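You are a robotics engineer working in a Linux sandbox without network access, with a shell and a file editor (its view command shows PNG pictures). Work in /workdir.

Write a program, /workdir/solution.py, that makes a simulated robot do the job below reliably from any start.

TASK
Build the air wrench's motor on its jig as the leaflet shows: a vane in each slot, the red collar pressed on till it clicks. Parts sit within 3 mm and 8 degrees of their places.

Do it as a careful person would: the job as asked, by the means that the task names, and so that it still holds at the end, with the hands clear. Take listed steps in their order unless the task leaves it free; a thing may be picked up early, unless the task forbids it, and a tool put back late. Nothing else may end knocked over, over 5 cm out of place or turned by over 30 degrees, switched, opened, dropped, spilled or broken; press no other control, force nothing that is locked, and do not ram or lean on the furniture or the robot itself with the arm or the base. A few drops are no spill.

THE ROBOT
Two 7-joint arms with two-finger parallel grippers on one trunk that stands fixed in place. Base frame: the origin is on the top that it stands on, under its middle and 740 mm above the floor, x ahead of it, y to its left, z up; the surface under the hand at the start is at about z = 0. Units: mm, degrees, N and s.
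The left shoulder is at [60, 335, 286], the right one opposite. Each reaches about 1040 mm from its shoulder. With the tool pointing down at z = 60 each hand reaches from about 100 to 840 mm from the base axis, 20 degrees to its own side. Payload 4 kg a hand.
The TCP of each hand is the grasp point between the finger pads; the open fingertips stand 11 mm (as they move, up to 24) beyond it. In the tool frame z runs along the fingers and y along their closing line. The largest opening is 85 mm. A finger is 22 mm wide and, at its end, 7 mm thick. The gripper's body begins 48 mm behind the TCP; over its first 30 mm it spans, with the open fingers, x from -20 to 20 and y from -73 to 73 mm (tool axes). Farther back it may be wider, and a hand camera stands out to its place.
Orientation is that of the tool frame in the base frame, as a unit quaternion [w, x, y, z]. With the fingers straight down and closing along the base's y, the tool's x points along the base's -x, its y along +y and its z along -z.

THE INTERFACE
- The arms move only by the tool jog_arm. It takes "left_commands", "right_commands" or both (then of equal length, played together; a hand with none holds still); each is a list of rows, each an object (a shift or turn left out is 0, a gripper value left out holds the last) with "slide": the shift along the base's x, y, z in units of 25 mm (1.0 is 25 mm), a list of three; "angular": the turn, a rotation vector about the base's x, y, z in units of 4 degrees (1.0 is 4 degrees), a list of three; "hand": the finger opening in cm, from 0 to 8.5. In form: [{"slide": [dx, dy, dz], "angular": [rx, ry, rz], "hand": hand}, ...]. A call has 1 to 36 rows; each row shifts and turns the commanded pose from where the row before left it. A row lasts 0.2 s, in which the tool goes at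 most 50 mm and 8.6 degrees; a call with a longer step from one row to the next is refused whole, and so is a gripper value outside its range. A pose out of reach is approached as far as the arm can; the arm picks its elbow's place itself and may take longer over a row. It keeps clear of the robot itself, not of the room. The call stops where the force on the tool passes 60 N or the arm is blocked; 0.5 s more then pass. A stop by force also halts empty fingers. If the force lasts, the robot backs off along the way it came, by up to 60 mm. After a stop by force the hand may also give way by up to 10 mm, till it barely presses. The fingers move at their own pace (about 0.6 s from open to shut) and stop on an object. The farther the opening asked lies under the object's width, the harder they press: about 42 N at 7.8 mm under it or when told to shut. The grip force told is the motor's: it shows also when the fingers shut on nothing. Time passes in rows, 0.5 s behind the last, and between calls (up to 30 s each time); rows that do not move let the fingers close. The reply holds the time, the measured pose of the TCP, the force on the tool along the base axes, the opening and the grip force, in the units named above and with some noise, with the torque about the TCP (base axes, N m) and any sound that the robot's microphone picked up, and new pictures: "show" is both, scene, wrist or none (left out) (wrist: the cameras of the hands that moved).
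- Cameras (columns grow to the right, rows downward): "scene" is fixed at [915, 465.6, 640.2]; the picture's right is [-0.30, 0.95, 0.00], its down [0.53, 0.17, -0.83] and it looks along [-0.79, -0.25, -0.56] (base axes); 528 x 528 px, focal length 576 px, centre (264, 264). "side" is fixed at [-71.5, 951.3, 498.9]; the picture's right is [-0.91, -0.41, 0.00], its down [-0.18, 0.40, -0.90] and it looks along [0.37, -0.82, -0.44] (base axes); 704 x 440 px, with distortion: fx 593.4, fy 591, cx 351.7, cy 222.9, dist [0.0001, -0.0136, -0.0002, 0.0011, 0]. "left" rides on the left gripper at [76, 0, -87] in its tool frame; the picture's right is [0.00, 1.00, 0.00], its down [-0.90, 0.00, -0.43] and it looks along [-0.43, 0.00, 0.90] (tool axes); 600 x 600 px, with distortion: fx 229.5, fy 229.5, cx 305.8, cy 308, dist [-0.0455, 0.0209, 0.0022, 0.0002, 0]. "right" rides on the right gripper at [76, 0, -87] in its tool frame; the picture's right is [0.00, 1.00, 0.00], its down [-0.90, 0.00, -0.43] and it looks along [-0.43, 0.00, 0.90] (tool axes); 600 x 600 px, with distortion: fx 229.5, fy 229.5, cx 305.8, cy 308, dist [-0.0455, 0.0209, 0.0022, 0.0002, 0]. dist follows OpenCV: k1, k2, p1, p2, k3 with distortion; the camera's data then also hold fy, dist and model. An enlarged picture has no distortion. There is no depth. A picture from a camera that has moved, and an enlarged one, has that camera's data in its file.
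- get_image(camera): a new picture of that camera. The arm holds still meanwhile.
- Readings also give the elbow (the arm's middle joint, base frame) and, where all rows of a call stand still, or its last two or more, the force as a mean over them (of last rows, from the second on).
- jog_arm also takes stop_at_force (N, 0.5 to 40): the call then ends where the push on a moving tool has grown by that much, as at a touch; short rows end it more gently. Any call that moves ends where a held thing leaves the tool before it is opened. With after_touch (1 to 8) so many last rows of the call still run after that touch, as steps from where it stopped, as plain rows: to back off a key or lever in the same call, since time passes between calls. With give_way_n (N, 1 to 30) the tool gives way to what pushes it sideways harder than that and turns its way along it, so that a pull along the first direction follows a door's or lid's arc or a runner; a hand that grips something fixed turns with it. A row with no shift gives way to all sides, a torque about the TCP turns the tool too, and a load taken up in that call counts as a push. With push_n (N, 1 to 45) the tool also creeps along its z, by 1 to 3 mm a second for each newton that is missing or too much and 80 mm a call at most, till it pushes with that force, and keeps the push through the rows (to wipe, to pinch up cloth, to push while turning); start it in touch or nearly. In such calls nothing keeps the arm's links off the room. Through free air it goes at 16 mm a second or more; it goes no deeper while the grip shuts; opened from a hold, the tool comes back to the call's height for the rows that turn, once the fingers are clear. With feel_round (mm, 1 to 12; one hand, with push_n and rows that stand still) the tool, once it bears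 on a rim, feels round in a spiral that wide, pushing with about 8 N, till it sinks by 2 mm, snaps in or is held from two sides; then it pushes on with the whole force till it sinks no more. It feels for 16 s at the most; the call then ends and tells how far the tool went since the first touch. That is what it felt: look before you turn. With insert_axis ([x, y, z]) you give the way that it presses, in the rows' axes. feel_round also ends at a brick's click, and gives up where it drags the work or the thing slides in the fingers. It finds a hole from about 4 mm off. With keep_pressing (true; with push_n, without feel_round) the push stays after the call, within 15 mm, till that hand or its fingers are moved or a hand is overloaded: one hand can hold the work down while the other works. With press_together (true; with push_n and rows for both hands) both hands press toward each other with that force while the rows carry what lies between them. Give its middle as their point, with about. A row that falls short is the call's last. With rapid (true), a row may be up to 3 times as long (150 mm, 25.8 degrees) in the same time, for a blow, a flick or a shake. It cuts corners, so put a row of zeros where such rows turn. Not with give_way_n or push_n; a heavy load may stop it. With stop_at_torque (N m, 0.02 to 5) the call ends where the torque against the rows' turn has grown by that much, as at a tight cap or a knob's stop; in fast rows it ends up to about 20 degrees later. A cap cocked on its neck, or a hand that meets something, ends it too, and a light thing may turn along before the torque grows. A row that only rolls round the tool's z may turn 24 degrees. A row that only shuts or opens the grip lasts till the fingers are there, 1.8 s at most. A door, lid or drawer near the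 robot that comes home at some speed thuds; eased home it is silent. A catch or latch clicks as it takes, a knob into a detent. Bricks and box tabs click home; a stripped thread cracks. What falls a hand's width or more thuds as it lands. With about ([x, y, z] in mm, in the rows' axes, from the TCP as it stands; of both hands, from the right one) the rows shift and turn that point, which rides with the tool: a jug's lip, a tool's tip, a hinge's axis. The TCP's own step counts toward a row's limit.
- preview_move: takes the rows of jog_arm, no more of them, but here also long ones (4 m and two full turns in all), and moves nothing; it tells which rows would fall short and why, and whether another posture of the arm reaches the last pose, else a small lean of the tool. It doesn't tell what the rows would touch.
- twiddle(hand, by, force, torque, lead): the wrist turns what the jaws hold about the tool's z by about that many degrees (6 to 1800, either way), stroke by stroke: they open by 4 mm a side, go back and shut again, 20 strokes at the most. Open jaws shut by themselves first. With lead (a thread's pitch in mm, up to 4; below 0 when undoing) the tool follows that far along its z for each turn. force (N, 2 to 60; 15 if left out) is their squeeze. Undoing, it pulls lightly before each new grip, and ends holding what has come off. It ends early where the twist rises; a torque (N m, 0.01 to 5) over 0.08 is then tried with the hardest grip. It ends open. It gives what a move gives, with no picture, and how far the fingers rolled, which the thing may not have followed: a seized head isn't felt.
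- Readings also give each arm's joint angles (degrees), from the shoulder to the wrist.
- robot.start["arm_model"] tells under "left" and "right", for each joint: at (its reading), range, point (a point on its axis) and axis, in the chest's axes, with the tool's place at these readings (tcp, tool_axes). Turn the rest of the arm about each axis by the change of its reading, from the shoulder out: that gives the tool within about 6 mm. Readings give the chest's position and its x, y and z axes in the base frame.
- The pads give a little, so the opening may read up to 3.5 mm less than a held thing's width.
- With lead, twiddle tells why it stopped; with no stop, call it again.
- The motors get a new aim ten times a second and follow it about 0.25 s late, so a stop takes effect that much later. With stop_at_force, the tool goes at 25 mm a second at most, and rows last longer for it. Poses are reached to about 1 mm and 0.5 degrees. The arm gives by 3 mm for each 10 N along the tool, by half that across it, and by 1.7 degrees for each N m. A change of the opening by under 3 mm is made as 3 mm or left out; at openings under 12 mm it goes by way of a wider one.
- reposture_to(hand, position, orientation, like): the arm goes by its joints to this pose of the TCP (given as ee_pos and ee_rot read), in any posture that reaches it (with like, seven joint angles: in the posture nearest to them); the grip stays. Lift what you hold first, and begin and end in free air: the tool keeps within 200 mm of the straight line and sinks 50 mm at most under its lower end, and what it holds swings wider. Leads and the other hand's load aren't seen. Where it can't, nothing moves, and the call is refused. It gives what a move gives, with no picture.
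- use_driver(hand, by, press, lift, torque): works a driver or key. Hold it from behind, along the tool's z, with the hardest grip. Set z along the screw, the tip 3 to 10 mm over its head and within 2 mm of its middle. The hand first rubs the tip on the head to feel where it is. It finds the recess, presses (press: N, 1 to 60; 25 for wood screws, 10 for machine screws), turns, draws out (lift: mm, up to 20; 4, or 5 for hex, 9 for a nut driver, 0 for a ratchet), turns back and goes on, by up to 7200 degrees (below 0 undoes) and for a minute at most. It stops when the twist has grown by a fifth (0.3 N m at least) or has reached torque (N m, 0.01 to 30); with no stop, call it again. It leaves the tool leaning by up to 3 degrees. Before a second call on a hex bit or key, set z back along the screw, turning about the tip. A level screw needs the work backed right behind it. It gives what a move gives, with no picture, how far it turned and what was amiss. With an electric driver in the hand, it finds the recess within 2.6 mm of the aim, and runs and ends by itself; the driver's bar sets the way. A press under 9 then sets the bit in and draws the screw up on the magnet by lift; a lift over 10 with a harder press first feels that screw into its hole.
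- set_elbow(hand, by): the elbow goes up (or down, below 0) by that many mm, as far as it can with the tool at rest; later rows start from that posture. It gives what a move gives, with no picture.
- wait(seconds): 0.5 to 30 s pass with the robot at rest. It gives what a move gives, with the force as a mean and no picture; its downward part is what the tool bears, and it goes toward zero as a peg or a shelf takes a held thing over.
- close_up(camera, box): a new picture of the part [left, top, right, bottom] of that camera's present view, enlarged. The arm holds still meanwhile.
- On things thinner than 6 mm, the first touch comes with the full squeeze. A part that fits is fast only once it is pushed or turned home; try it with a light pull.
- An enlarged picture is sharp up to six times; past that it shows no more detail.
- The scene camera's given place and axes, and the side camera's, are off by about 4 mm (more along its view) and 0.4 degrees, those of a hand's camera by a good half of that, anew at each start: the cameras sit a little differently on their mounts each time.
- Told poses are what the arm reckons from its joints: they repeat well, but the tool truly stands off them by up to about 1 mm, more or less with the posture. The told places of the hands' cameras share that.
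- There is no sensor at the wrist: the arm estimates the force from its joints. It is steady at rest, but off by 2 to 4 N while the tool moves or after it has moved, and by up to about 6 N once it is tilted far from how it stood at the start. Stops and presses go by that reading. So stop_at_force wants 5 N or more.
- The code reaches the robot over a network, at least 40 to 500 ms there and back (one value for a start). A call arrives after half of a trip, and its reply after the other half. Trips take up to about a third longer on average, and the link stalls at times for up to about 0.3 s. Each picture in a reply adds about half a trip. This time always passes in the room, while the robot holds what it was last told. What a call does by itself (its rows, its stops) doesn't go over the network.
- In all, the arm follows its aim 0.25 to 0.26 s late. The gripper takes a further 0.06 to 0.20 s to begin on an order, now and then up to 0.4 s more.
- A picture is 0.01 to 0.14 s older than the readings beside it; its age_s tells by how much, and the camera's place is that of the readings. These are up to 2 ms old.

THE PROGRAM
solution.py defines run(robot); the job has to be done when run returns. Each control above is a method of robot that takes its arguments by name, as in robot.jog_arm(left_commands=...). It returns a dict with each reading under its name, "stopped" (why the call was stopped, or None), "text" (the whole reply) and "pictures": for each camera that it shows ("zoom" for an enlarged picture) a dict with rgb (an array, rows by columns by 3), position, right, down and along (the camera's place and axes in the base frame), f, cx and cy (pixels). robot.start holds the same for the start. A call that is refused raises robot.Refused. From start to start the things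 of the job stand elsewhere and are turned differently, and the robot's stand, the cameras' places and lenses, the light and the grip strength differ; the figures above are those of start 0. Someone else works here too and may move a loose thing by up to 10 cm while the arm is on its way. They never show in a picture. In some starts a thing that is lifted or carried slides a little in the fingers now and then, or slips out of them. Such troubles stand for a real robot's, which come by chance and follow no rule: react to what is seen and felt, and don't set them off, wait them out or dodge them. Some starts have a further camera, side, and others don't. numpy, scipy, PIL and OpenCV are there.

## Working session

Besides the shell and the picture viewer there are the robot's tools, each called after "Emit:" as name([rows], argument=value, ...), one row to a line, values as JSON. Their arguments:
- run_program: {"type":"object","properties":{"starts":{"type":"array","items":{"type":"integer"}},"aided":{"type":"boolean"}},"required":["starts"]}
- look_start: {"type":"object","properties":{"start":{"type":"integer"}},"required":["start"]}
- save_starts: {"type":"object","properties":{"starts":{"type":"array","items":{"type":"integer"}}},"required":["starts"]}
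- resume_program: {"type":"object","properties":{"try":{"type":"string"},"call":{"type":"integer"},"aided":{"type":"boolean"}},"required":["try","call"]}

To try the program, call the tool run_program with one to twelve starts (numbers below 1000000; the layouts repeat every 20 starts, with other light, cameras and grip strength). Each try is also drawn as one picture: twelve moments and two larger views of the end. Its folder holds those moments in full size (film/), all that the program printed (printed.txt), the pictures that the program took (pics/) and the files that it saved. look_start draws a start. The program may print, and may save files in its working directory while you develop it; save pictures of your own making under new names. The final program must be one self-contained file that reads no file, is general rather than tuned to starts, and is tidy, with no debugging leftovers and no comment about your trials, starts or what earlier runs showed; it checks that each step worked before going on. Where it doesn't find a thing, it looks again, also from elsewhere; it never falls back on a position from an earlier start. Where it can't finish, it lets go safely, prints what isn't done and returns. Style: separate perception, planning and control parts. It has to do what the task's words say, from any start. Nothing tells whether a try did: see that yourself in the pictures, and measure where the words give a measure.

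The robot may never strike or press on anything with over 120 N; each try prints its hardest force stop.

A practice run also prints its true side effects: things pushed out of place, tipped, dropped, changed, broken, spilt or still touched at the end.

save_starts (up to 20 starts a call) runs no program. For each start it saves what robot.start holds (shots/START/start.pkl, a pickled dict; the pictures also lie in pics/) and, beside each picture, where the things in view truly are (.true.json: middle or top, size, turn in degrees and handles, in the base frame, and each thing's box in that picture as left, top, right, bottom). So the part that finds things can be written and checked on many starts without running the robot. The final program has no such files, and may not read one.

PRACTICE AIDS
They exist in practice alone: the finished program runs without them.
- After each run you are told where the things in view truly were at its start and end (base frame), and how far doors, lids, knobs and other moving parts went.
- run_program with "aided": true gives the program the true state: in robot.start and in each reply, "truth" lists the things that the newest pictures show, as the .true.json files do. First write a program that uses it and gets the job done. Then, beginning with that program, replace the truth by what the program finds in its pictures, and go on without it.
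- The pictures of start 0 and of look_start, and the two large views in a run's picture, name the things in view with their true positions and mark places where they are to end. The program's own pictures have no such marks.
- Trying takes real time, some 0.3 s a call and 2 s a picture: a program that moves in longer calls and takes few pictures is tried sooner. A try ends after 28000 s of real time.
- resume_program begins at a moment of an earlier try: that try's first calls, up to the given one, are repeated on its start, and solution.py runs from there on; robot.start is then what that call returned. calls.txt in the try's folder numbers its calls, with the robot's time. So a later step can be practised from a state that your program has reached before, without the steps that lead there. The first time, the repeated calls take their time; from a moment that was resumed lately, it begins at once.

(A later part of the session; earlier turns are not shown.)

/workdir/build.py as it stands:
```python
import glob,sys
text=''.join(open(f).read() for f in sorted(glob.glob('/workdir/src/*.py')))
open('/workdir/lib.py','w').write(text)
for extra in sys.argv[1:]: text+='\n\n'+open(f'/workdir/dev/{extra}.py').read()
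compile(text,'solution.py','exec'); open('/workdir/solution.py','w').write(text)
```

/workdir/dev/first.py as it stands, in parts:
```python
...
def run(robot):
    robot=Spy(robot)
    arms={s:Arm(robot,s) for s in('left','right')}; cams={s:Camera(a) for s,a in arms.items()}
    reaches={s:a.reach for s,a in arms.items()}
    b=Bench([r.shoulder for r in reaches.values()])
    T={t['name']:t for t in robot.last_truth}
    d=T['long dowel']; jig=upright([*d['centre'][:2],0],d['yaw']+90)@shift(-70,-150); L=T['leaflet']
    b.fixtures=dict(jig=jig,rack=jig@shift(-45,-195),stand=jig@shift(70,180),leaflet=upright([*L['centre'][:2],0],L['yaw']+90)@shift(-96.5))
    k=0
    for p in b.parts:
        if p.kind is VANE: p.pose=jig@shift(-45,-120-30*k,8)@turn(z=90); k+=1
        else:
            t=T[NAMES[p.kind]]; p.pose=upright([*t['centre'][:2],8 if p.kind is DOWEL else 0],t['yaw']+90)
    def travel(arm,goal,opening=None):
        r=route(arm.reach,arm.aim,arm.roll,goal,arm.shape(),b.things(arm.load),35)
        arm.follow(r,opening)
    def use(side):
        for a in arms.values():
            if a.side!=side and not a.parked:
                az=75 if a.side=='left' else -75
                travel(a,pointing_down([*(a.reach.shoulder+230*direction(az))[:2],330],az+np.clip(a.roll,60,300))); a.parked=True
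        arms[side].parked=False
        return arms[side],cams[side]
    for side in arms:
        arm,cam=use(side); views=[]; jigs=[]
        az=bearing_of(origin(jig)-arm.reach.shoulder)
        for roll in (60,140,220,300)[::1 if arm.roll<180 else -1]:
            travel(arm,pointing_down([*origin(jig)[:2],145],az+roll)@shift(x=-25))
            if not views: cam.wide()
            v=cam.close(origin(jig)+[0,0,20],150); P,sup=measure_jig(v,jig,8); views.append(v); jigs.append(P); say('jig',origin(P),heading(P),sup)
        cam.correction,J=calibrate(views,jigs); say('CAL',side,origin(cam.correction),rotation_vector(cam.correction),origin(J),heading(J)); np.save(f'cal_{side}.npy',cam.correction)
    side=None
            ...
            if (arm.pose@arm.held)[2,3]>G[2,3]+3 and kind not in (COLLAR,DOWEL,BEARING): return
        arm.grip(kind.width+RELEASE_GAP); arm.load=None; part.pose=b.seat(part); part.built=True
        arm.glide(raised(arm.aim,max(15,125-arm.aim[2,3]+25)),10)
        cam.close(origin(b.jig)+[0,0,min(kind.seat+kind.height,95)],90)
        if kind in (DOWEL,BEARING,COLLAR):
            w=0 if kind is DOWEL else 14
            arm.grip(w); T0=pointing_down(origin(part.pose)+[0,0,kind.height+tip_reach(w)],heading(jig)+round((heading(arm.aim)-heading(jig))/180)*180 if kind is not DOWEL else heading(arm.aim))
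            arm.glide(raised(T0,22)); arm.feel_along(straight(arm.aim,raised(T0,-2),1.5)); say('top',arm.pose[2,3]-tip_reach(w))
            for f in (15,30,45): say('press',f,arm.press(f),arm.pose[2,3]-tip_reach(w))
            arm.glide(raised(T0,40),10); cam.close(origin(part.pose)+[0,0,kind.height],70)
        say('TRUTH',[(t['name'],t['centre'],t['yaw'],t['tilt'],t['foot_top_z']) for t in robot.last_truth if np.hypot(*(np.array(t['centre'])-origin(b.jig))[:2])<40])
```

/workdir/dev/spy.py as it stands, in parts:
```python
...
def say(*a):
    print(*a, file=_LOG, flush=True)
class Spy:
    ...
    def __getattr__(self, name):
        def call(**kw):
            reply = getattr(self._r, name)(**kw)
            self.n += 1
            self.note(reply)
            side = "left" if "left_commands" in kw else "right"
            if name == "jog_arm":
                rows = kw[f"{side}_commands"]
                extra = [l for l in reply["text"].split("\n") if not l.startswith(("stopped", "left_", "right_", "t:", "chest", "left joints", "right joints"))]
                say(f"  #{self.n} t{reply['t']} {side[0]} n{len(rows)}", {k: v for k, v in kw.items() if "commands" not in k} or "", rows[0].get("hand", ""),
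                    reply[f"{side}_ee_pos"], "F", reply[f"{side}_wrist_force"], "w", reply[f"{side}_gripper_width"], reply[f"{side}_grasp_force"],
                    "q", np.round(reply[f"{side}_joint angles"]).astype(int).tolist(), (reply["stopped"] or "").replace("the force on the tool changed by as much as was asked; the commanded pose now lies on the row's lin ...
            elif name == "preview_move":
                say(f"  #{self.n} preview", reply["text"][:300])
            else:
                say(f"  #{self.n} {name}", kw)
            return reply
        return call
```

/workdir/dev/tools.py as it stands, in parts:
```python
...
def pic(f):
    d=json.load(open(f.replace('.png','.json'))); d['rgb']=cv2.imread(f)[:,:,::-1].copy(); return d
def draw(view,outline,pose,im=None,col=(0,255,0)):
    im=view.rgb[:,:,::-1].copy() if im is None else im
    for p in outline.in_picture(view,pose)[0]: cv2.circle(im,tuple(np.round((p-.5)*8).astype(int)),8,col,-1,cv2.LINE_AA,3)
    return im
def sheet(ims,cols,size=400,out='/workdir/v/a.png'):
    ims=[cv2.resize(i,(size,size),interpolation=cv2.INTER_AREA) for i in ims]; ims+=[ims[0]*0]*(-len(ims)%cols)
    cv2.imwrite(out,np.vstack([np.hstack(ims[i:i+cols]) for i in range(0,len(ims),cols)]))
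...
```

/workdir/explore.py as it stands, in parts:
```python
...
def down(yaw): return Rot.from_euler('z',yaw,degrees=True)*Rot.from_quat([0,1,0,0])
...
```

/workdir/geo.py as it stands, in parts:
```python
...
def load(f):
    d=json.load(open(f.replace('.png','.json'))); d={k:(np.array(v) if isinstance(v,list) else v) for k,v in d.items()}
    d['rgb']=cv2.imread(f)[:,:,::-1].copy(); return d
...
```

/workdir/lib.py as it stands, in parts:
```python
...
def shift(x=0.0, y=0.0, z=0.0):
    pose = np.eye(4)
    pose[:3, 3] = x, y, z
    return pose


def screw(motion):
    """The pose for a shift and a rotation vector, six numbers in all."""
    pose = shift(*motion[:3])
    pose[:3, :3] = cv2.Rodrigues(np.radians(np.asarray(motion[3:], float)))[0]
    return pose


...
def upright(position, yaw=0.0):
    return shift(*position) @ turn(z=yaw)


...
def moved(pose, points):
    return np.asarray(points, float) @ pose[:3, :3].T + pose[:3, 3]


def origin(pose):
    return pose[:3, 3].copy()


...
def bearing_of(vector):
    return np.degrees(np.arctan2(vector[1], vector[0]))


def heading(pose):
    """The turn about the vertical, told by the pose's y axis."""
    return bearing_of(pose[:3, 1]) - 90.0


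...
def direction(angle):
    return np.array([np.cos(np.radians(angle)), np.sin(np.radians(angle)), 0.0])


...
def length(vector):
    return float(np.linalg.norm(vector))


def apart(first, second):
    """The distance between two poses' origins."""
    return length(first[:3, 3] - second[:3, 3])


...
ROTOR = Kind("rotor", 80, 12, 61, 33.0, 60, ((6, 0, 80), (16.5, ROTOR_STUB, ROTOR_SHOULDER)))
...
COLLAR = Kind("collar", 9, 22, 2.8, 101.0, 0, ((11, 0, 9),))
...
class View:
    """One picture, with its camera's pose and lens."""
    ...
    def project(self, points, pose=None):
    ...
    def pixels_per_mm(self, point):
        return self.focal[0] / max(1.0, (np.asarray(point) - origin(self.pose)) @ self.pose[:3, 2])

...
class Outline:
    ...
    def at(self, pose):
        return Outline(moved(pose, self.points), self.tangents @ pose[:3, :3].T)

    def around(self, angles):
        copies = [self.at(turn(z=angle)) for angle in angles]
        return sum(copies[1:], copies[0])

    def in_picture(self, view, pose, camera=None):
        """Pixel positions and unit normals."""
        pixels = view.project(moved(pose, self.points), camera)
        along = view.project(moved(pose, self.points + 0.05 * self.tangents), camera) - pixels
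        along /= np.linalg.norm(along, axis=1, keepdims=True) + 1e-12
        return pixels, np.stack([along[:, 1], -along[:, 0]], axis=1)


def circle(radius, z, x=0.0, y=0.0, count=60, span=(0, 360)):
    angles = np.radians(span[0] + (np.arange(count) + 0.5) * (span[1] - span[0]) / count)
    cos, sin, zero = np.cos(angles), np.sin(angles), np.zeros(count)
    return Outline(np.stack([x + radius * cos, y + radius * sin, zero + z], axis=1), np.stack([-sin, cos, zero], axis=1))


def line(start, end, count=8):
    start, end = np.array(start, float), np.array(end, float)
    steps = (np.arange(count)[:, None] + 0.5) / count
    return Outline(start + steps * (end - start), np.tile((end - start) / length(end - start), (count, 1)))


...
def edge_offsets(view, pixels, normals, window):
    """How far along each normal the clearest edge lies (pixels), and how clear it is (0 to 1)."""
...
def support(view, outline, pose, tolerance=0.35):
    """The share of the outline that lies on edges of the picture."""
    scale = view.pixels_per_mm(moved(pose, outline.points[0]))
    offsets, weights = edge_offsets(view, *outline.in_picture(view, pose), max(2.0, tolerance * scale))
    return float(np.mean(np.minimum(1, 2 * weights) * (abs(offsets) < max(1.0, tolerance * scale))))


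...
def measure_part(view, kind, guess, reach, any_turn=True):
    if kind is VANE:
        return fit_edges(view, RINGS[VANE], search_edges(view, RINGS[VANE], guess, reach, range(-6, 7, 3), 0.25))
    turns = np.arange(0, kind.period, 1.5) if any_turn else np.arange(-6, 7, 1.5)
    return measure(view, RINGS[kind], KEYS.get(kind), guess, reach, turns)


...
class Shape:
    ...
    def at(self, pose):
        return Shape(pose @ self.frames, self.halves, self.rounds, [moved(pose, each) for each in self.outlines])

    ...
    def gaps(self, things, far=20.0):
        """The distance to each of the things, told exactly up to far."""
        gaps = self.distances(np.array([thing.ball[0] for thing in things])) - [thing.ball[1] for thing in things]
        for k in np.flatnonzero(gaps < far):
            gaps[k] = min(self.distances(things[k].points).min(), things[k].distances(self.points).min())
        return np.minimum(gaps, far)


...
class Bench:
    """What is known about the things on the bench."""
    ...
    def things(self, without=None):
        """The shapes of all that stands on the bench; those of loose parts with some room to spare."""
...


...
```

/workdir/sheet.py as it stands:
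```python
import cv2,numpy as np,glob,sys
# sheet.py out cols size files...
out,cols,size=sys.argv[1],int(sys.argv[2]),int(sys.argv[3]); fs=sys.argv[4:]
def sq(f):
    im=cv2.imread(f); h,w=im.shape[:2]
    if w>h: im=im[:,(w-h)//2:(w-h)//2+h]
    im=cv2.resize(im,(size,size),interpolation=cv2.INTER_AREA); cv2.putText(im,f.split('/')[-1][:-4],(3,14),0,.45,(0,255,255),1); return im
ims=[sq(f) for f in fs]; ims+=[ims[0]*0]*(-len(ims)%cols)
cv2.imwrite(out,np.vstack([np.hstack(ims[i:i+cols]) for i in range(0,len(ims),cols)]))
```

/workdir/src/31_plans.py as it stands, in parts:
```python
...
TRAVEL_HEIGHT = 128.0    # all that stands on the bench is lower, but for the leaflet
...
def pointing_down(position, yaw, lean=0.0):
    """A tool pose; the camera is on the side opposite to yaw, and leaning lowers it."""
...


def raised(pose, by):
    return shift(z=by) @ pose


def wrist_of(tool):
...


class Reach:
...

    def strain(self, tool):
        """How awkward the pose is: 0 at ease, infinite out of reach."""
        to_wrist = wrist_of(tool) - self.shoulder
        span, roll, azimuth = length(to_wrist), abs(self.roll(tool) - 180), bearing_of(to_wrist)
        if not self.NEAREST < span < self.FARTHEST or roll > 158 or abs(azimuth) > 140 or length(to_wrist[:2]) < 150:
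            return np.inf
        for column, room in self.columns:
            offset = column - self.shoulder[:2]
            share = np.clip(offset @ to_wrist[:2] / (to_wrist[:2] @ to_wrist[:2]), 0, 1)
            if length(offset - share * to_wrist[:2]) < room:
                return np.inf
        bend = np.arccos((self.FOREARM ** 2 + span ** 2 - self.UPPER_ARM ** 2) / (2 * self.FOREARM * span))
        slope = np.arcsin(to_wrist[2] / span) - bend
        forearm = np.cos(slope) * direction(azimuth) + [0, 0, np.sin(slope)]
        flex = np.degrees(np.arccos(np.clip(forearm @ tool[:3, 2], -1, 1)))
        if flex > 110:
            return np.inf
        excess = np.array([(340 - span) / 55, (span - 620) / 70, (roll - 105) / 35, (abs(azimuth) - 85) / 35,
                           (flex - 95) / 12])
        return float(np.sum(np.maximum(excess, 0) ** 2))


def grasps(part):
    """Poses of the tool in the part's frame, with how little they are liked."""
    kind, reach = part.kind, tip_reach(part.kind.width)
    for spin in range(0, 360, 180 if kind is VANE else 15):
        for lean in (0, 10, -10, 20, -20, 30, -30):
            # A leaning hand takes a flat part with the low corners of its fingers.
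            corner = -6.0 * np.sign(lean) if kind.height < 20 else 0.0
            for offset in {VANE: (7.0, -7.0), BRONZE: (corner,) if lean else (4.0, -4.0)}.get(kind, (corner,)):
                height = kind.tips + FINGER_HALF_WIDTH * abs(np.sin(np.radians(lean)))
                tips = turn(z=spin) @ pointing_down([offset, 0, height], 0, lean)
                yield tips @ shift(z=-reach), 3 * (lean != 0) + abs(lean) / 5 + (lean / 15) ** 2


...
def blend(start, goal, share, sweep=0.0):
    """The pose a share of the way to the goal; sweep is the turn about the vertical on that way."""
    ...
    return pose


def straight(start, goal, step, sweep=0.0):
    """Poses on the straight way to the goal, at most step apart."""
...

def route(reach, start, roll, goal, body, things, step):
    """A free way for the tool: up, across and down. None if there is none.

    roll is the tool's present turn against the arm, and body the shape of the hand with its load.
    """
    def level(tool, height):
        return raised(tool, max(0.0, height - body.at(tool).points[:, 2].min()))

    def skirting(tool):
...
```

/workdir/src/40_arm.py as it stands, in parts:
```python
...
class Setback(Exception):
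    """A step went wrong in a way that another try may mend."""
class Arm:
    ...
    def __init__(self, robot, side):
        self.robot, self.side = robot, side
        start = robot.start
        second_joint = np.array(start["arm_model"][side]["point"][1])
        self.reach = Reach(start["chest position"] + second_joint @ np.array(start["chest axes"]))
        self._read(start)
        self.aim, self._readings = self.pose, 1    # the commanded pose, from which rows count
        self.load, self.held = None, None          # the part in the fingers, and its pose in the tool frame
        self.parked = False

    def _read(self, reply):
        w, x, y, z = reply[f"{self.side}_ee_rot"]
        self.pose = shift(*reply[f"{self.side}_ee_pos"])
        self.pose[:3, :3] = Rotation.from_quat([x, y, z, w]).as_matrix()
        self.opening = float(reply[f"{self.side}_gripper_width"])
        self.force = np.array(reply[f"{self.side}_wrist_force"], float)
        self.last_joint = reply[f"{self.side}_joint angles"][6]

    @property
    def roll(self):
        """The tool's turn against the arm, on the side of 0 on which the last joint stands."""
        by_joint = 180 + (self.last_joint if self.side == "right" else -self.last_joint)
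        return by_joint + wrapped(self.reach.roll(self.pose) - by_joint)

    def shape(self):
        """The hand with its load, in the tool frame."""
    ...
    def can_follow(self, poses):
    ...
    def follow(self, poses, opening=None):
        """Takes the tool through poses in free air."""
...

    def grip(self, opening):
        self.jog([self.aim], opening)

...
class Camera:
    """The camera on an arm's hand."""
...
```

```bash
cd /workdir && python3 - <<'E'
p='src/31_plans.py'; s=open(p).read()
a=s.index("    def strain(self, tool):"); b=s.index("def grasps(part)")
s=s[:a]+'''    def _slopes(self, tool):
        """How steeply the upper arm and the forearm rise, in radians."""
        to_wrist = wrist_of(tool) - self.shoulder
        span, upper, fore = length(to_wrist), self.UPPER_ARM, self.FOREARM
        cosines = np.array([upper ** 2 + span ** 2 - fore ** 2, fore ** 2 + span ** 2 - upper ** 2]) / [upper, fore]
        return np.arcsin(to_wrist[2] / span) + np.arccos(np.clip(cosines / (2 * span), -1, 1)) * [1, -1]

    def elbow_height(self, tool):
        return self.shoulder[2] + self.UPPER_ARM * np.sin(self._slopes(tool)[0])

    def joints(self, tool):
        """About the joint angles of the plain posture for this pose."""
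        upper, fore = np.degrees(self._slopes(tool))
        sense = -np.sign(self.shoulder[1])
        return [sense * self.azimuth(tool), 90 - upper, 0, upper - fore, 0, 90 + fore, sense * (self.roll(tool) - 180)]

    def strain(self, tool):
        """How awkward the pose is: 0 at ease, infinite out of reach."""
        to_wrist = wrist_of(tool) - self.shoulder
        span, roll, azimuth = length(to_wrist), abs(self.roll(tool) - 180), bearing_of(to_wrist)
        if not self.NEAREST < span < self.FARTHEST or roll > 158 or abs(azimuth) > 140 or length(to_wrist[:2]) < 150:
            return np.inf
        for column, room in self.columns:
            offset = column - self.shoulder[:2]
            share = np.clip(offset @ to_wrist[:2] / (to_wrist[:2] @ to_wrist[:2]), 0, 1)
            if length(offset - share * to_wrist[:2]) < room:
                return np.inf
        slope = self._slopes(tool)[1]
        forearm = np.cos(slope) * direction(azimuth) + [0, 0, np.sin(slope)]
        flex = np.degrees(np.arccos(np.clip(forearm @ tool[:3, 2], -1, 1)))
        if flex > 110:
            return np.inf
        excess = [(340 - span) / 55, (span - 620) / 70, (roll - 105) / 35, (abs(azimuth) - 85) / 35, (flex - 95) / 12]
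        return float(np.sum(np.maximum(excess, 0) ** 2))


'''+s[b:]
a=s.index("def route(")
s=s[:a]+'''def route(reach, start, roll, goal, body, things, step=35.0):
    """A free way for the tool as two lists of poses: up and across, then down. None if there is none.

    roll is the tool's present turn against the arm, and body the shape of the hand with its load.
    """
    def level(tool, height):
        return raised(tool, max(0.0, height - body.at(tool).points[:, 2].min()))

    def across(first, second, bow):
        """The wrist swings round the shoulder, the more so the greater the bow."""
        swing = reach.azimuth(second) - reach.azimuth(first)
        radii = [length((wrist_of(tool) - reach.shoulder)[:2]) for tool in (first, second)]
        count = int(max(apart(first, second), np.radians(abs(swing)) * max(radii)) / step) + 1
        sweep = swing + reach.roll(second) - roll
        count = max(count, len(straight(first, second, step, sweep)))
        poses = []
        for share in np.arange(1, count + 1) / count:
            tool = blend(first, second, share, sweep)
            to_wrist = wrist_of(tool) - reach.shoulder
            bowed = (1 - bow) * length(to_wrist[:2]) + bow * np.interp(share, (0, 1), radii)
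            needed = np.sqrt(max((reach.NEAREST + 8) ** 2 - to_wrist[2] ** 2, 150.0 ** 2))
            out = max(bowed, min(needed, *radii)) * direction(reach.azimuth(first) + share * swing)
            poses.append(shift(*(out - to_wrist)[:2]) @ tool)
        return poses

    def gap(tool):
        return body.at(tool).gaps(things).min()

    for height in TRAVEL_HEIGHT + np.array([0, 60, 130, 310]):
        up, over = level(start, height), level(goal, height)
        for bow in (1.0, 0.5, 0.0, -0.7):
            poses = across(up, over, bow)
            if min(map(gap, poses)) >= max(0.0, min(12.0, gap(up) - 0.5, gap(over) - 0.5)):
                rise = straight(start, up, step) + [up] if apart(start, up) > 1 else []
                return rise + poses, straight(over, goal, step) if apart(over, goal) > 1 else []
    return None
'''
open(p,'w').write(s)

p='src/40_arm.py'; s=open(p).read()
s=s.replace('''        self.last_joint = reply[f"{self.side}_joint angles"][6]
''','''        self.joints, self.elbow = reply[f"{self.side}_joint angles"], reply[f"{self.side}_elbow"]
''')
s=s.replace('''(self.last_joint if self.side == "right" else -self.last_joint)''','''self.joints[6] * (1 if self.side == "right" else -1)''')
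s=s.replace('''        self.parked = False

''','''        self.parked = False
        self.camera = Camera(self)

''',1)
s=s.replace('''    def grip(self''','''    def raise_elbow(self):
        """The elbow sinks to one side as the tool turns; this brings it back up."""
        lack = self.reach.elbow_height(self.pose) - self.elbow[2]
        if lack > 20:
            self._read(self.robot.set_elbow(hand=self.side, by=float(lack - 4)))

    def unwind(self):
        """Goes back to the plain posture; the tool strays meanwhile and needs room."""
        x, y, z, w = Rotation.from_matrix(self.aim[:3, :3]).as_quat().tolist()
        try:
            self._read(self.robot.reposture_to(hand=self.side, position=origin(self.aim).tolist(), orientation=[w, x, y, z],
                                               like=[float(angle) for angle in self.reach.joints(self.aim)]))
        except self.robot.Refused:
            return
        self.aim, self._readings = self.pose, 1

    def grip(self''')
s+='''

class Crew:
    """The two arms at the bench: one works while the other is parked."""

    def __init__(self, robot):
        self.arms = {side: Arm(robot, side) for side in ("left", "right")}
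        self.reaches = {side: arm.reach for side, arm in self.arms.items()}
        self.bench = Bench([reach.shoulder for reach in self.reaches.values()])
        self.busy = None

    def obstacles(self, arm, without=None):
        others = [other.shape().at(other.pose) for other in self.arms.values() if other is not arm]
        return self.bench.things(without or arm.load) + others

    def _route(self, arm, goal):
        return route(arm.reach, arm.aim, arm.roll, goal, arm.shape(), self.obstacles(arm))

    def travel(self, arm, goal, opening=None):
        """Takes the tool to the goal, above all that stands on the bench."""
        way = self._route(arm, goal)
        if way is not None and (abs(arm.joints[2]) > 75 or not arm.can_follow(way[0] + way[1])):
            self._unwind(arm)
            way = self._route(arm, goal)
            way = way if way is not None and arm.can_follow(way[0] + way[1]) else None
        if way is None:
            raise Setback(f"the {arm.side} arm has no way there")
        arm.follow(way[0], opening)
        arm.raise_elbow()
        if way[1]:
            arm.follow(way[1])

    def _unwind(self, arm):
        """Sorts the arm's joints out, high up and where its upper arm stands nearly upright."""
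        azimuth = arm.reach.azimuth(arm.aim)
        for swing in (0, 25, -25, 50, -50):
            spot = arm.reach.shoulder + 340 * direction(azimuth + swing)
            tool = pointing_down([*spot[:2], 290], azimuth + swing + np.clip(arm.roll, 45, 315))
            if arm.shape().at(tool).gaps(self.obstacles(arm), far=60).min() < 60:
                continue
            way = self._route(arm, tool)
            if way is not None and arm.can_follow(way[0] + way[1]):
                arm.follow(way[0] + way[1])
                arm.raise_elbow()
                arm.unwind()
                return

    def park(self, arm):
        """Swings the arm out to its own side, as far as there is room."""
        for azimuth in np.array([75, 50, 25, 0, -25]) * np.sign(arm.reach.shoulder[1]):
            for out, height in ((360, 220), (290, 200), (230, 200)):
                spot = arm.reach.shoulder + out * direction(azimuth)
                tool = pointing_down([*spot[:2], height], azimuth + np.clip(arm.roll, 100, 260))
                if arm.shape().at(tool).gaps(self.obstacles(arm)).min() < 20:
                    continue
                way = self._route(arm, tool)
                if way is not None and max(pose[2, 3] for pose in way[0]) < 400:
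                    self.travel(arm, tool)
                    arm.parked = True
                    return
        raise Setback(f"there is no room to park the {arm.side} arm")

    def use(self, side):
        """The arm of this side, with the other one out of its way."""
        for other in self.arms.values():
            if other.side != side and not other.parked:
                self.park(other)
        self.busy, self.arms[side].parked = side, False
        return self.arms[side]
'''
open(p,'w').write(s)

p='dev/first.py'; s=open(p).read()
s=s.replace("""    arms={s:Arm(robot,s) for s in('left','right')}; cams={s:Camera(a) for s,a in arms.items()}
    reaches={s:a.reach for s,a in arms.items()}
    b=Bench([r.shoulder for r in reaches.values()])
""","""    crew=Crew(robot); arms=crew.arms; reaches=crew.reaches; b=crew.bench
""")
a=s.index("    def travel("); b=s.index("    for side in arms:")
s=s[:a]+"""    travel=crew.travel
    def use(side):
        a=crew.use(side); return a,a.camera
"""+s[b:]
s=s.replace("for f in (15,30,45): say","for f in ((15,30,45) if kind is COLLAR else (25,)): say")
open(p,'w').write(s)
p='dev/spy.py'; s=open(p).read()
s=s.replace("""            else:
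                say(f"  #{self.n} {name}", kw)""","""            elif "hand" in kw:
                h=kw["hand"]; say(f"  #{self.n} t{reply['t']} {name}", kw.get("by",""), reply[f"{h}_ee_pos"], "q", np.round(reply[f"{h}_joint angles"]).astype(int).tolist(), reply["stopped"] or "")
            else:
                say(f"  #{self.n} {name}", kw)""").replace("""reply["text"][:300])""","""reply["text"][:300]) if "fall short" in reply["text"] else 0""")
open(p,'w').write(s)
E
python3 build.py spy first
```

```text
(no output)
```

Emit:
run_program(starts=[3], aided=true)

```text
start 3: the program ran to its end; ended at 218 s after 137 calls; force stops 0; side effects: vm cylinder is still touched; picture: runs/013_start3/film.png
truly, at the start (base frame, mm): long dowel middle [315.0, 160.0, 54.0], turned -90.0 degrees; bronze end plate middle [369.0, 336.0, 8.0], turned 65.0 degrees; slotted rotor middle [323.0, -38.0, 40.0], turned 93.0 degrees; motor cylinder middle [216.0, 354.0, 24.0], turned 130.0 degrees; fibre vane middle [200.0, -110.0, 30.0], turned -90.0 degrees; fibre vane middle [200.0, -140.0, 30.0], turned -90.0 degrees; fibre vane middle [200.0, -170.0, 30.0], turned -90.0 degrees; fibre vane middle [200.0, -200.0, 30.0], turned -90.0 degrees; fibre vane middle [200.0, -230.0, 30.0], turned -90.0 degrees; alloy end plate middle [325.0, -339.0, 6.0], turned -102.0 degrees; rotor bearing middle [379.0, 89.0, 4.0], turned -138.0 degrees; snap collar middle [34.0, -212.0, 5.0], turned -56.0 degrees; leaflet middle [533.0, -1.0, 133.0], turned -92.0 degrees; tool oil tin middle [607.0, -550.0, 55.0], turned -76.0 degrees
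truly, at the end (base frame, mm): long dowel middle [268.0, 10.0, 60.0], turned -87.0 degrees; bronze end plate middle [245.0, 10.0, 38.0], turned -90.0 degrees; slotted rotor middle [245.0, 10.0, 73.0], turned 56.0 degrees; motor cylinder middle [243.0, 11.0, 116.0], turned -89.0 degrees; fibre vane middle [200.0, -110.0, 30.0], turned -90.0 degrees; fibre vane middle [200.0, -140.0, 30.0], turned -90.0 degrees; fibre vane middle [200.0, -170.0, 30.0], turned -90.0 degrees; fibre vane middle [200.0, -200.0, 30.0], turned -90.0 degrees; fibre vane middle [200.0, -230.0, 30.0], turned -90.0 degrees; fibre vane middle [200.0, -260.0, 30.0], turned -90.0 degrees; alloy end plate middle [325.0, -339.0, 6.0], turned -102.0 degrees; rotor bearing middle [379.0, 89.0, 4.0], turned -138.0 degrees; snap collar middle [34.0, -212.0, 5.0], turned -56.0 degrees; leaflet middle [533.0, -1.0, 133.0], turned -92.0 degrees
```

```bash
cd /workdir; cat > dev/show.sh <<'E'
#!/bin/bash
# show.sh run [from-pattern]  compact log
f=$(ls -d /workdir/runs/$1* | head -1)/log.txt
sed -n "/${2:-.}/,\$p" $f | grep -v 'close_up\|get_image' | sed 's/, /,/g' | cut -c1-${W:-220}
E
chmod +x dev/show.sh; dev/show.sh 013 | grep -v ' n[1-9] ' | head -120
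```

```text
  #3 t3.3 set_elbow 31.092591706734765 [393.6,-290.7,290.0] q [-48,15,-67,103,14,72,120] 
  #4 t7.1 reposture_to  [393.3,-291.4,290.3] q [5,5,-2,104,0,70,136] 
  #6 t11.5 r n18   [149.4,-681.8,219.4] F [3.5,-2.5,0.8] w 85.2 0.2 q [-41,15,44,110,-12,59,95]  
jig [244.55  11.85   0.  ] 0.4668792391291561 0.4187055230140686
  #12 t17.3 l n10   [249.4,34.5,145.1] F [-1.2,1.9,-1.1] w 85.2 0.1 q [51,19,-8,118,4,43,39]  
jig [243.2    9.36   0.  ] 0.4185640075273511 0.4138507544994354
  #15 t20.4 l n10   [221.6,18.7,145.2] F [-1.4,-1.8,-0.3] w 85.2 0.1 q [71,19,11,118,-5,43,-36]  
jig [245.48   7.93   0.  ] 0.48252049928842666 0.4184899926185608
  #18 t23.8 l n11   [232.9,-11.9,145.1] F [-0.4,1.0,-0.8] w 85.2 0.0 q [85,24,29,113,-16,47,-107]  
jig [247.47  10.36   0.  ] 0.08101663562933936 0.4395703673362732
CAL left [-1.55  0.75  3.49] [ 0.2  -0.1  -0.03] [245.    10.24   0.  ] 0.22280943684938848
  #21 t30.5 l n27   [154.2,682.2,221.0] F [0.7,-1.0,-0.3] w 85.2 0.1 q [-26,22,66,110,-22,63,-54]  
  #22 t31.9 set_elbow 17.417731538002613 [154.8,682.5,220.6] q [-36,17,49,110,-15,60,-63] 
  #24 t38.3 r n27   [269.8,10.6,144.5] F [2.2,-0.1,-0.8] w 85.2 0.0 q [45,26,-19,109,11,48,112]  
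jig [244.24  10.65   0.  ] -0.692306992028179 0.3355399966239929
  #28 t41.7 r n11   [250.4,-14.6,144.5] F [-0.1,-2.1,-0.9] w 85.2 0.1 q [59,21,1,115,-1,44,43]  
jig [243.3    9.93   0.  ] 0.2517432350674369 0.4069366455078125
  #31 t45.0 r n11   [221.6,0.9,144.3] F [0.5,-2.0,0.4] w 85.2 0.0 q [80,21,20,116,-10,45,-32]  
jig [243.93  10.9    0.  ] -0.7549675775563145 0.46252283453941345
  #34 t48.3 r n11   [232.0,31.8,144.4] F [2.1,-0.4,-1.4] w 85.2 0.0 q [95,28,42,110,-24,50,-99]  
jig [244.57  10.69   0.  ] 0.6202565889573322 0.39434510469436646
CAL right [ 0.32 -1.51  3.99] [0.1  0.01 0.01] [244.32  10.45   0.  ] 0.11457040498845572
== dowel right 0.7198404526064706
pick [314.22 160.54   8.  ] 0.0 1.0 truth [315. 160.   8.] 0.0
held [ 0.05  0.32 96.5 ]
jig [244.24  10.55   0.  ] 0.1548231340225783 0.8392686247825623
  #52 t68.9 r n13 {'stop_at_force': 7.0}  [267.4,10.8,121.5] F [1.9,-2.2,-3.7] w 4.8 29.6 q [81,28,31,112,-20,45,-69] stopped in row 10 (right hand): TOUCH 
insert False [267.81  10.68  25.  ] [267.24  10.61  14.  ]
  #54 t71.7 r n10 {'stop_at_force': 20}  [268.0,11.0,114.7] F [0.6,-3.7,12.7] w 4.8 29.5 q [80,29,30,113,-21,44,-67]  
pushed [268.14  11.35  18.2 ]
  #60 t82.3 r n17 {'stop_at_force': 7.0}  [267.4,11.0,134.0] F [1.5,-1.2,1.7] w 0.0 22.9 q [81,27,31,111,-19,47,-69] stopped in row 17 (right hand): TOUCH 
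top 109.5604487197168
  #61 t85.0 r n10 {'push_n': 25}  [269.0,13.2,129.3] F [-0.5,-1.9,23.9] w 0.0 23.5 q [81,27,31,112,-19,45,-69]  
press 25 False 104.86044871971681
TRUTH [('long dowel',[268.0,10.0,60.0],-87.0,1,[14.0,106.0])]
  #66 t95.2 r n27   [149.8,-681.9,219.2] F [-0.5,-1.4,0.1] w 0.0 26.4 q [-24,24,72,110,-26,65,-49]  
  #67 t96.8 set_elbow 24.738293541134453 [149.6,-681.8,218.8] q [-34,18,53,110,-16,60,-60] 
== bronze end plate left 5.504474251658896
  #69 t102.2 l n23  7.2 [373.8,333.5,140.0] F [-0.3,-0.3,1.3] w 72.4 0.2 q [-4,16,-4,124,2,40,24]  
pick [369.56 336.48   0.  ] -205.6845334606486 0.6171708703041077 truth [369. 336.   0.] -205.00000000000003
held [-4.46 -0.13 25.49]
  #78 t116.8 l n24   [301.6,10.9,154.0] F [-0.6,2.3,-3.1] w 58.0 32.8 q [20,31,-46,107,27,53,101]  
  #79 t118.3 set_elbow 18.62796718932009 [302.0,10.8,154.4] q [32,26,-29,108,16,50,112] 
jig [245.22  10.08   0.  ] 0.21158614498450845 0.9082770347595215
pin [268.66  10.66  14.  ] 1.0 [268.22  10.16  14.  ]
  #87 t131.3 l n35 {'stop_at_force': 7.0}  [241.2,10.0,55.6] F [-1.5,-0.1,-1.1] w 58.0 32.8 q [44,34,-23,120,25,30,95]  
insert True [245.6   10.06  30.11] [245.22  10.08  30.  ]
  #89 t136.0 l n13   [241.8,10.4,149.7] F [0.7,-2.6,0.7] w 67.6 0.2 q [37,23,-30,114,16,47,104]  
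TRUTH [('long dowel',[269.0,11.0,60.0],-87.0,1,[14.0,106.0]),('bronze end plate',[245.0,10.0,38.0],-90.0,0,[30.0,45.0])]
== rotor left 0.4774793055921156
  #92 t143.0 l n27  2.6 [323.2,-37.2,144.8] F [-1.4,-1.4,0.0] w 26.0 0.0 q [72,31,26,100,-17,52,-72]  
pick [323.38 -37.43   0.  ] -173.27152403068425 0.39471563696861267 truth [323. -38.   0.] -177.0
held [ 0.33  0.1  85.8 ]
base [245.27  10.43  30.  ] 0.48550555489308067 0.8802428245544434
  #108 t163.0 l n12 {'stop_at_force': 7.0}  [244.9,10.0,118.8] F [-1.0,-1.0,-0.2] w 12.0 32.5 q [74,24,19,117,-12,40,-48] stopped in row 12 (left hand): TOUCH 
insert False [245.05  10.    33.  ] [245.27  10.43  33.  ]
TRUTH [('long dowel',[269.0,11.0,60.0],-87.0,1,[14.0,106.0]),('bronze end plate',[245.0,10.0,38.0],-90.0,0,[30.0,45.0]),('slotted rotor',[245.0,10.0,73.0],56.0,0,[33.0,113.0])]
  #113 t173.5 l n28   [155.7,683.1,219.9] F [-0.8,-0.3,-0.1] w 21.2 0.0 q [-25,23,68,110,-24,64,-34]  
  #114 t174.9 set_elbow 19.56954161135411 [155.6,683.0,220.2] q [-35,17,52,109,-16,61,-43] 
== cylinder right 3.6765934993630696
  #116 t183.0 r n36  7.2 [387.1,-170.3,175.2] F [0.1,-2.6,-1.7] w 72.4 0.1 q [28,17,3,113,-2,51,-59]  
  #117 t187.3 r n18  7.2 [215.8,354.0,153.9] F [1.0,0.6,-1.9] w 72.4 0.1 q [76,68,-9,18,8,94,-54]  
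pick [215.45 354.19   0.  ] -140.97012300980805 0.7263419032096863 truth [216. 354.   0.] -140.0
held [ 0.15  0.48 44.6 ]
  #126 t203.3 r n22   [304.4,-6.3,173.5] F [2.5,0.7,-5.1] w 58.0 33.0 q [20,30,-47,104,26,57,86]  
  #127 t204.8 set_elbow 17.857824125375828 [303.9,-6.3,172.9] q [31,25,-30,105,16,54,96] 
base [244.4   10.04  33.  ] 35.79573202228134 0.5840746760368347
pin [268.88  11.67  14.  ] 1.0 [268.22  10.16  14.  ]
  #135 t215.1 r n36 {'stop_at_force': 7.0}  [244.3,10.9,137.3] F [1.3,-3.1,-5.5] w 58.0 32.9 q [40,27,-30,111,19,46,85] stopped in row 21 (right hand): TOUCH 
insert False [244.32  10.83  92.7 ] [245.22  10.08  42.  ]
  #137 t217.4 r n36 {'stop_at_force': 20}  [243.6,10.9,136.5] F [0.0,-1.0,-3.5] w 58.0 33.3 q [39,27,-30,112,19,46,85] stopped in row 8 (right hand): TOUCH 
pushed [243.55  10.93  91.9 ]
```

```bash
cd /workdir && ls runs/013_start3/pics/*zoom.png | tail -20 | xargs python3 sheet.py v/a.png 5 380; dev/show.sh 013 '#126' | tail -12
```

```text
  #126 t203.3 r n22   [304.4,-6.3,173.5] F [2.5,0.7,-5.1] w 58.0 33.0 q [20,30,-47,104,26,57,86]  
  #127 t204.8 set_elbow 17.857824125375828 [303.9,-6.3,172.9] q [31,25,-30,105,16,54,96] 
  #128 t205.6 r n1   [304.7,-5.6,162.2] F [1.8,0.9,-4.7] w 58.0 33.1 q [31,26,-30,106,17,52,96]  
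base [244.4   10.04  33.  ] 35.79573202228134 0.5840746760368347
pin [268.88  11.67  14.  ] 1.0 [268.22  10.16  14.  ]
  #132 t208.5 r n8   [245.4,11.6,161.7] F [1.5,-0.2,-5.5] w 58.0 33.1 q [38,25,-31,109,17,51,87]  
  #133 t210.0 r n4   [245.0,11.6,153.8] F [1.0,0.3,-4.8] w 58.0 32.8 q [39,25,-31,110,17,49,86]  
  #135 t215.1 r n36 {'stop_at_force': 7.0}  [244.3,10.9,137.3] F [1.3,-3.1,-5.5] w 58.0 32.9 q [40,27,-30,111,19,46,85] stopped in row 21 (right hand): TOUCH 
insert False [244.32  10.83  92.7 ] [245.22  10.08  42.  ]
  #137 t217.4 r n36 {'stop_at_force': 20}  [243.6,10.9,136.5] F [0.0,-1.0,-3.5] w 58.0 33.3 q [39,27,-30,112,19,46,85] stopped in row 8 (right hand): TOUCH 
pushed [243.55  10.93  91.9 ]
```

View /workdir/v/a.png

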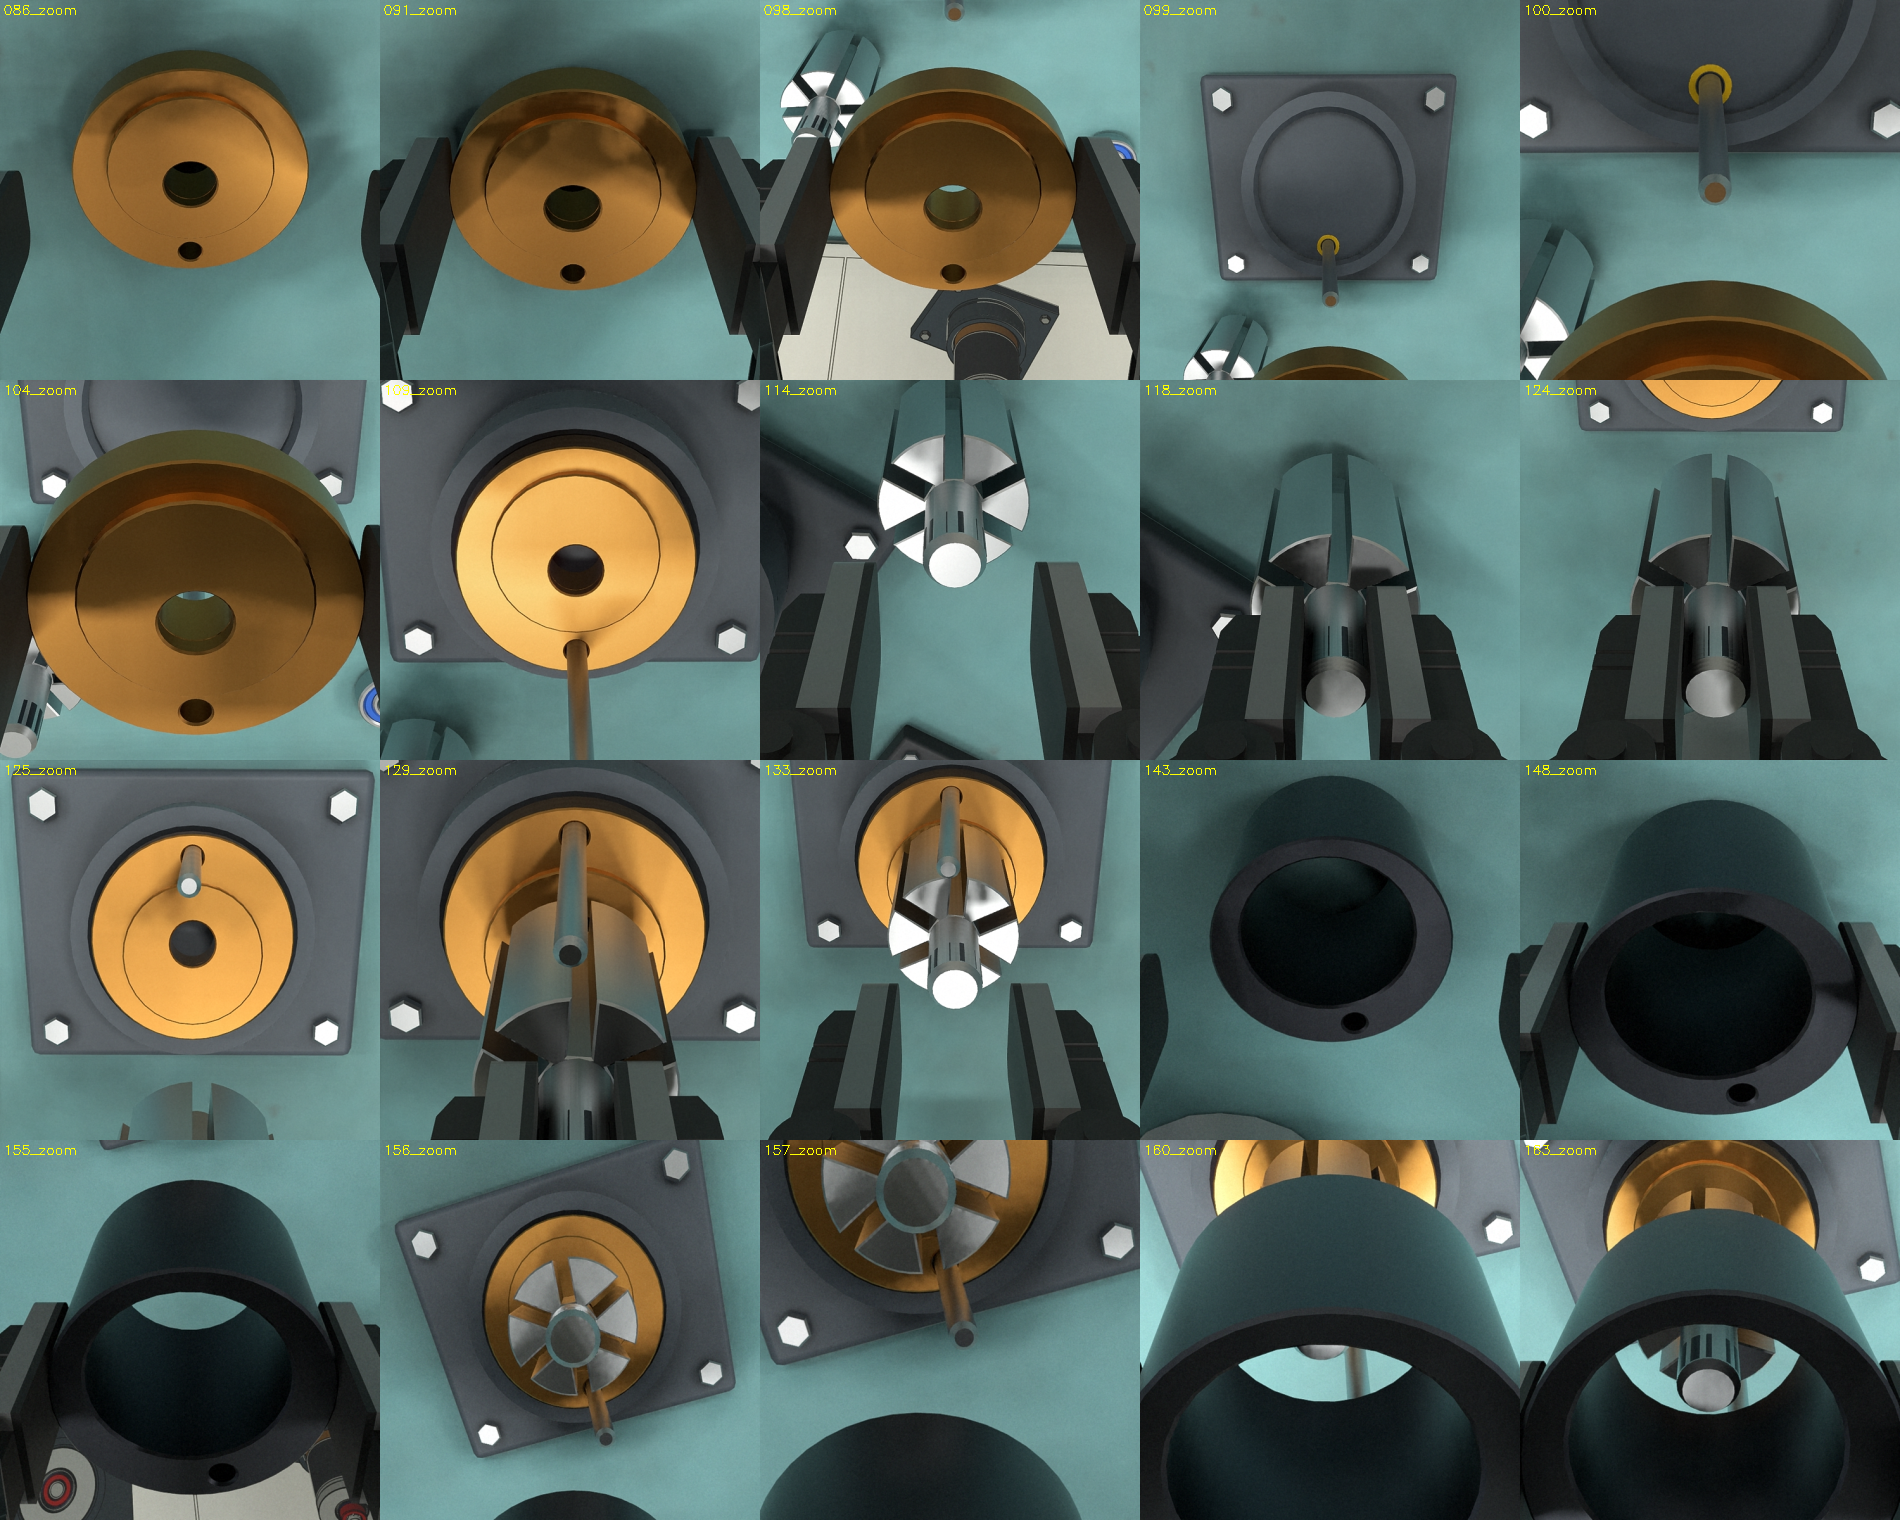

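```bash
cd /workdir && cat >> dev/tools.py <<'E'
def shapefit(views,poses,build,p0,names,free=(0,1,5),win=(.9,.5,.35),show=None):
    """joint fit of shape parameters and per-view pose"""
    n=len(p0); k=len(free); x=np.r_[p0,np.zeros(k*len(views))]
    def P(x,i):
        m=np.zeros(6); m[list(free)]=x[n+k*i:n+k*i+k]; return poses[i]@screw(m)
    for w in win:
        E=[]
        for i,v in enumerate(views):
            o=build(*x[:n]); px,nm=o.in_picture(v,P(x,i)); sc=v.pixels_per_mm(moved(P(x,i),o.points[0])); off,wt=edge_offsets(v,px,nm,max(2,w*sc)); E.append((px+off[:,None]*nm,nm,wt,sc))
        def err(x):
            o=build(*x[:n]); return np.concatenate([((v.project(moved(P(x,i),o.points))-e[0])*e[1]).sum(1)*e[2]/e[3]/.08 for i,(v,e) in enumerate(zip(views,E))]+[(x-np.r_[p0,np.zeros(k*len(views))])/2])
        x=least_squares(err,x,loss='cauchy').x
    print(dict(zip(names.split(),np.round(x[:n],2).tolist()))); o=build(*x[:n])
    for i,v in enumerate(views): print('  ',origin(P(x,i)),round(heading(P(x,i)),1),round(support(v,o,P(x,i),.25),2))
    return [draw(v,o,P(x,i)) for i,v in enumerate(views)]
E
cat > /tmp/g.py <<'E'
import sys; sys.path.insert(0,'/workdir/dev')
from tools import *
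d='runs/013_start3/'; C={s[0]:np.load(d+f'cal_{s}.npy') for s in('left','right')}
def V(n): return View(pic(d+f'pics/{n[1:]}_zoom.png'),C[n[0]],np.array([125.,175,175]))
vs=[V(n) for n in('l086','l091','l109','l125')]
ps=[upright([369.56,336.48,0],-205.7)]*2+[upright([245.3,10.4,30],0)]*2
ims=shapefit(vs,ps,lambda r,rs,xs,zs,rb,rh,xh: circle(r,12,count=90)+circle(rs,zs,xs)+circle(rb,zs,count=30)+circle(rh,12,xh,count=24),[28.7,20.2,-3.5,15,6.7,3.3,23],'r rs xs zs rb rh xh')
vs=[V(n) for n in('l114','l133','r156','r157')]
def rot(zs,r,gap,rt):
    root,rim=8.,15.
    return (line((root,gap,zs),(rim,gap,zs),7)+line((rim,-gap,zs),(root,-gap,zs),7)+circle(r,zs,count=7,span=(11,49))).around(range(0,360,60))+circle(rt,80,count=40)
ps=[upright([323.38,-37.43,0],93),upright([245.2,10.2,33],-4),upright([244.4,10.2,33],-4),upright([244.4,10.2,33],-4)]
ps=[measure_part(v,ROTOR,p,2)[0] for v,p in zip(vs,ps)]
ims+=shapefit(vs,ps,rot,[55.5,16.2,2.3,4.6],'zs r gap rt')
vs=[V(n) for n in('r143','r148')]; ps=[upright([215.45,354.19,0],-141)]*2
ims+=shapefit(vs,ps,lambda r,rb,xb,rh,xh: circle(r,47,count=90)+circle(rb,47,xb)+circle(rh,47,xh,count=24),[28.8,21.1,-3.5,3.4,23],'r rb xb rh xh')
for i in(-1,-2): ims[i]=np.clip((ims[i]/255.)**.5*255,0,255).astype(np.uint8)
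sheet(ims,4,480)
E
python3 /tmp/g.py
```

```text
{'r': 28.42, 'rs': 19.8, 'xs': -3.72, 'zs': 15.02, 'rb': 6.7, 'rh': 3.32, 'xh': 22.9}
   [369.31 336.58   0.  ] -205.2 0.97
   [369.55 336.51   0.  ] -205.2 0.95
   [244.96  10.06  30.  ] 0.6 0.95
   [245.32  10.41  30.  ] 0.6 0.96
{'zs': 55.71, 'r': 15.94, 'gap': 2.21, 'rt': 4.78}
   [323.28 -37.56   0.  ] -267.2 0.9
   [244.85  10.05  33.  ] -4.2 0.89
   [244.27  10.12  33.  ] -4.2 0.81
   [244.19  10.09  33.  ] -4.2 0.63
{'r': 28.8, 'rb': 21.03, 'xb': -3.02, 'rh': 2.89, 'xh': 22.87}
   [215.58 354.27   0.  ] -140.0 0.99
   [215.97 355.02   0.  ] -139.9 0.94
```

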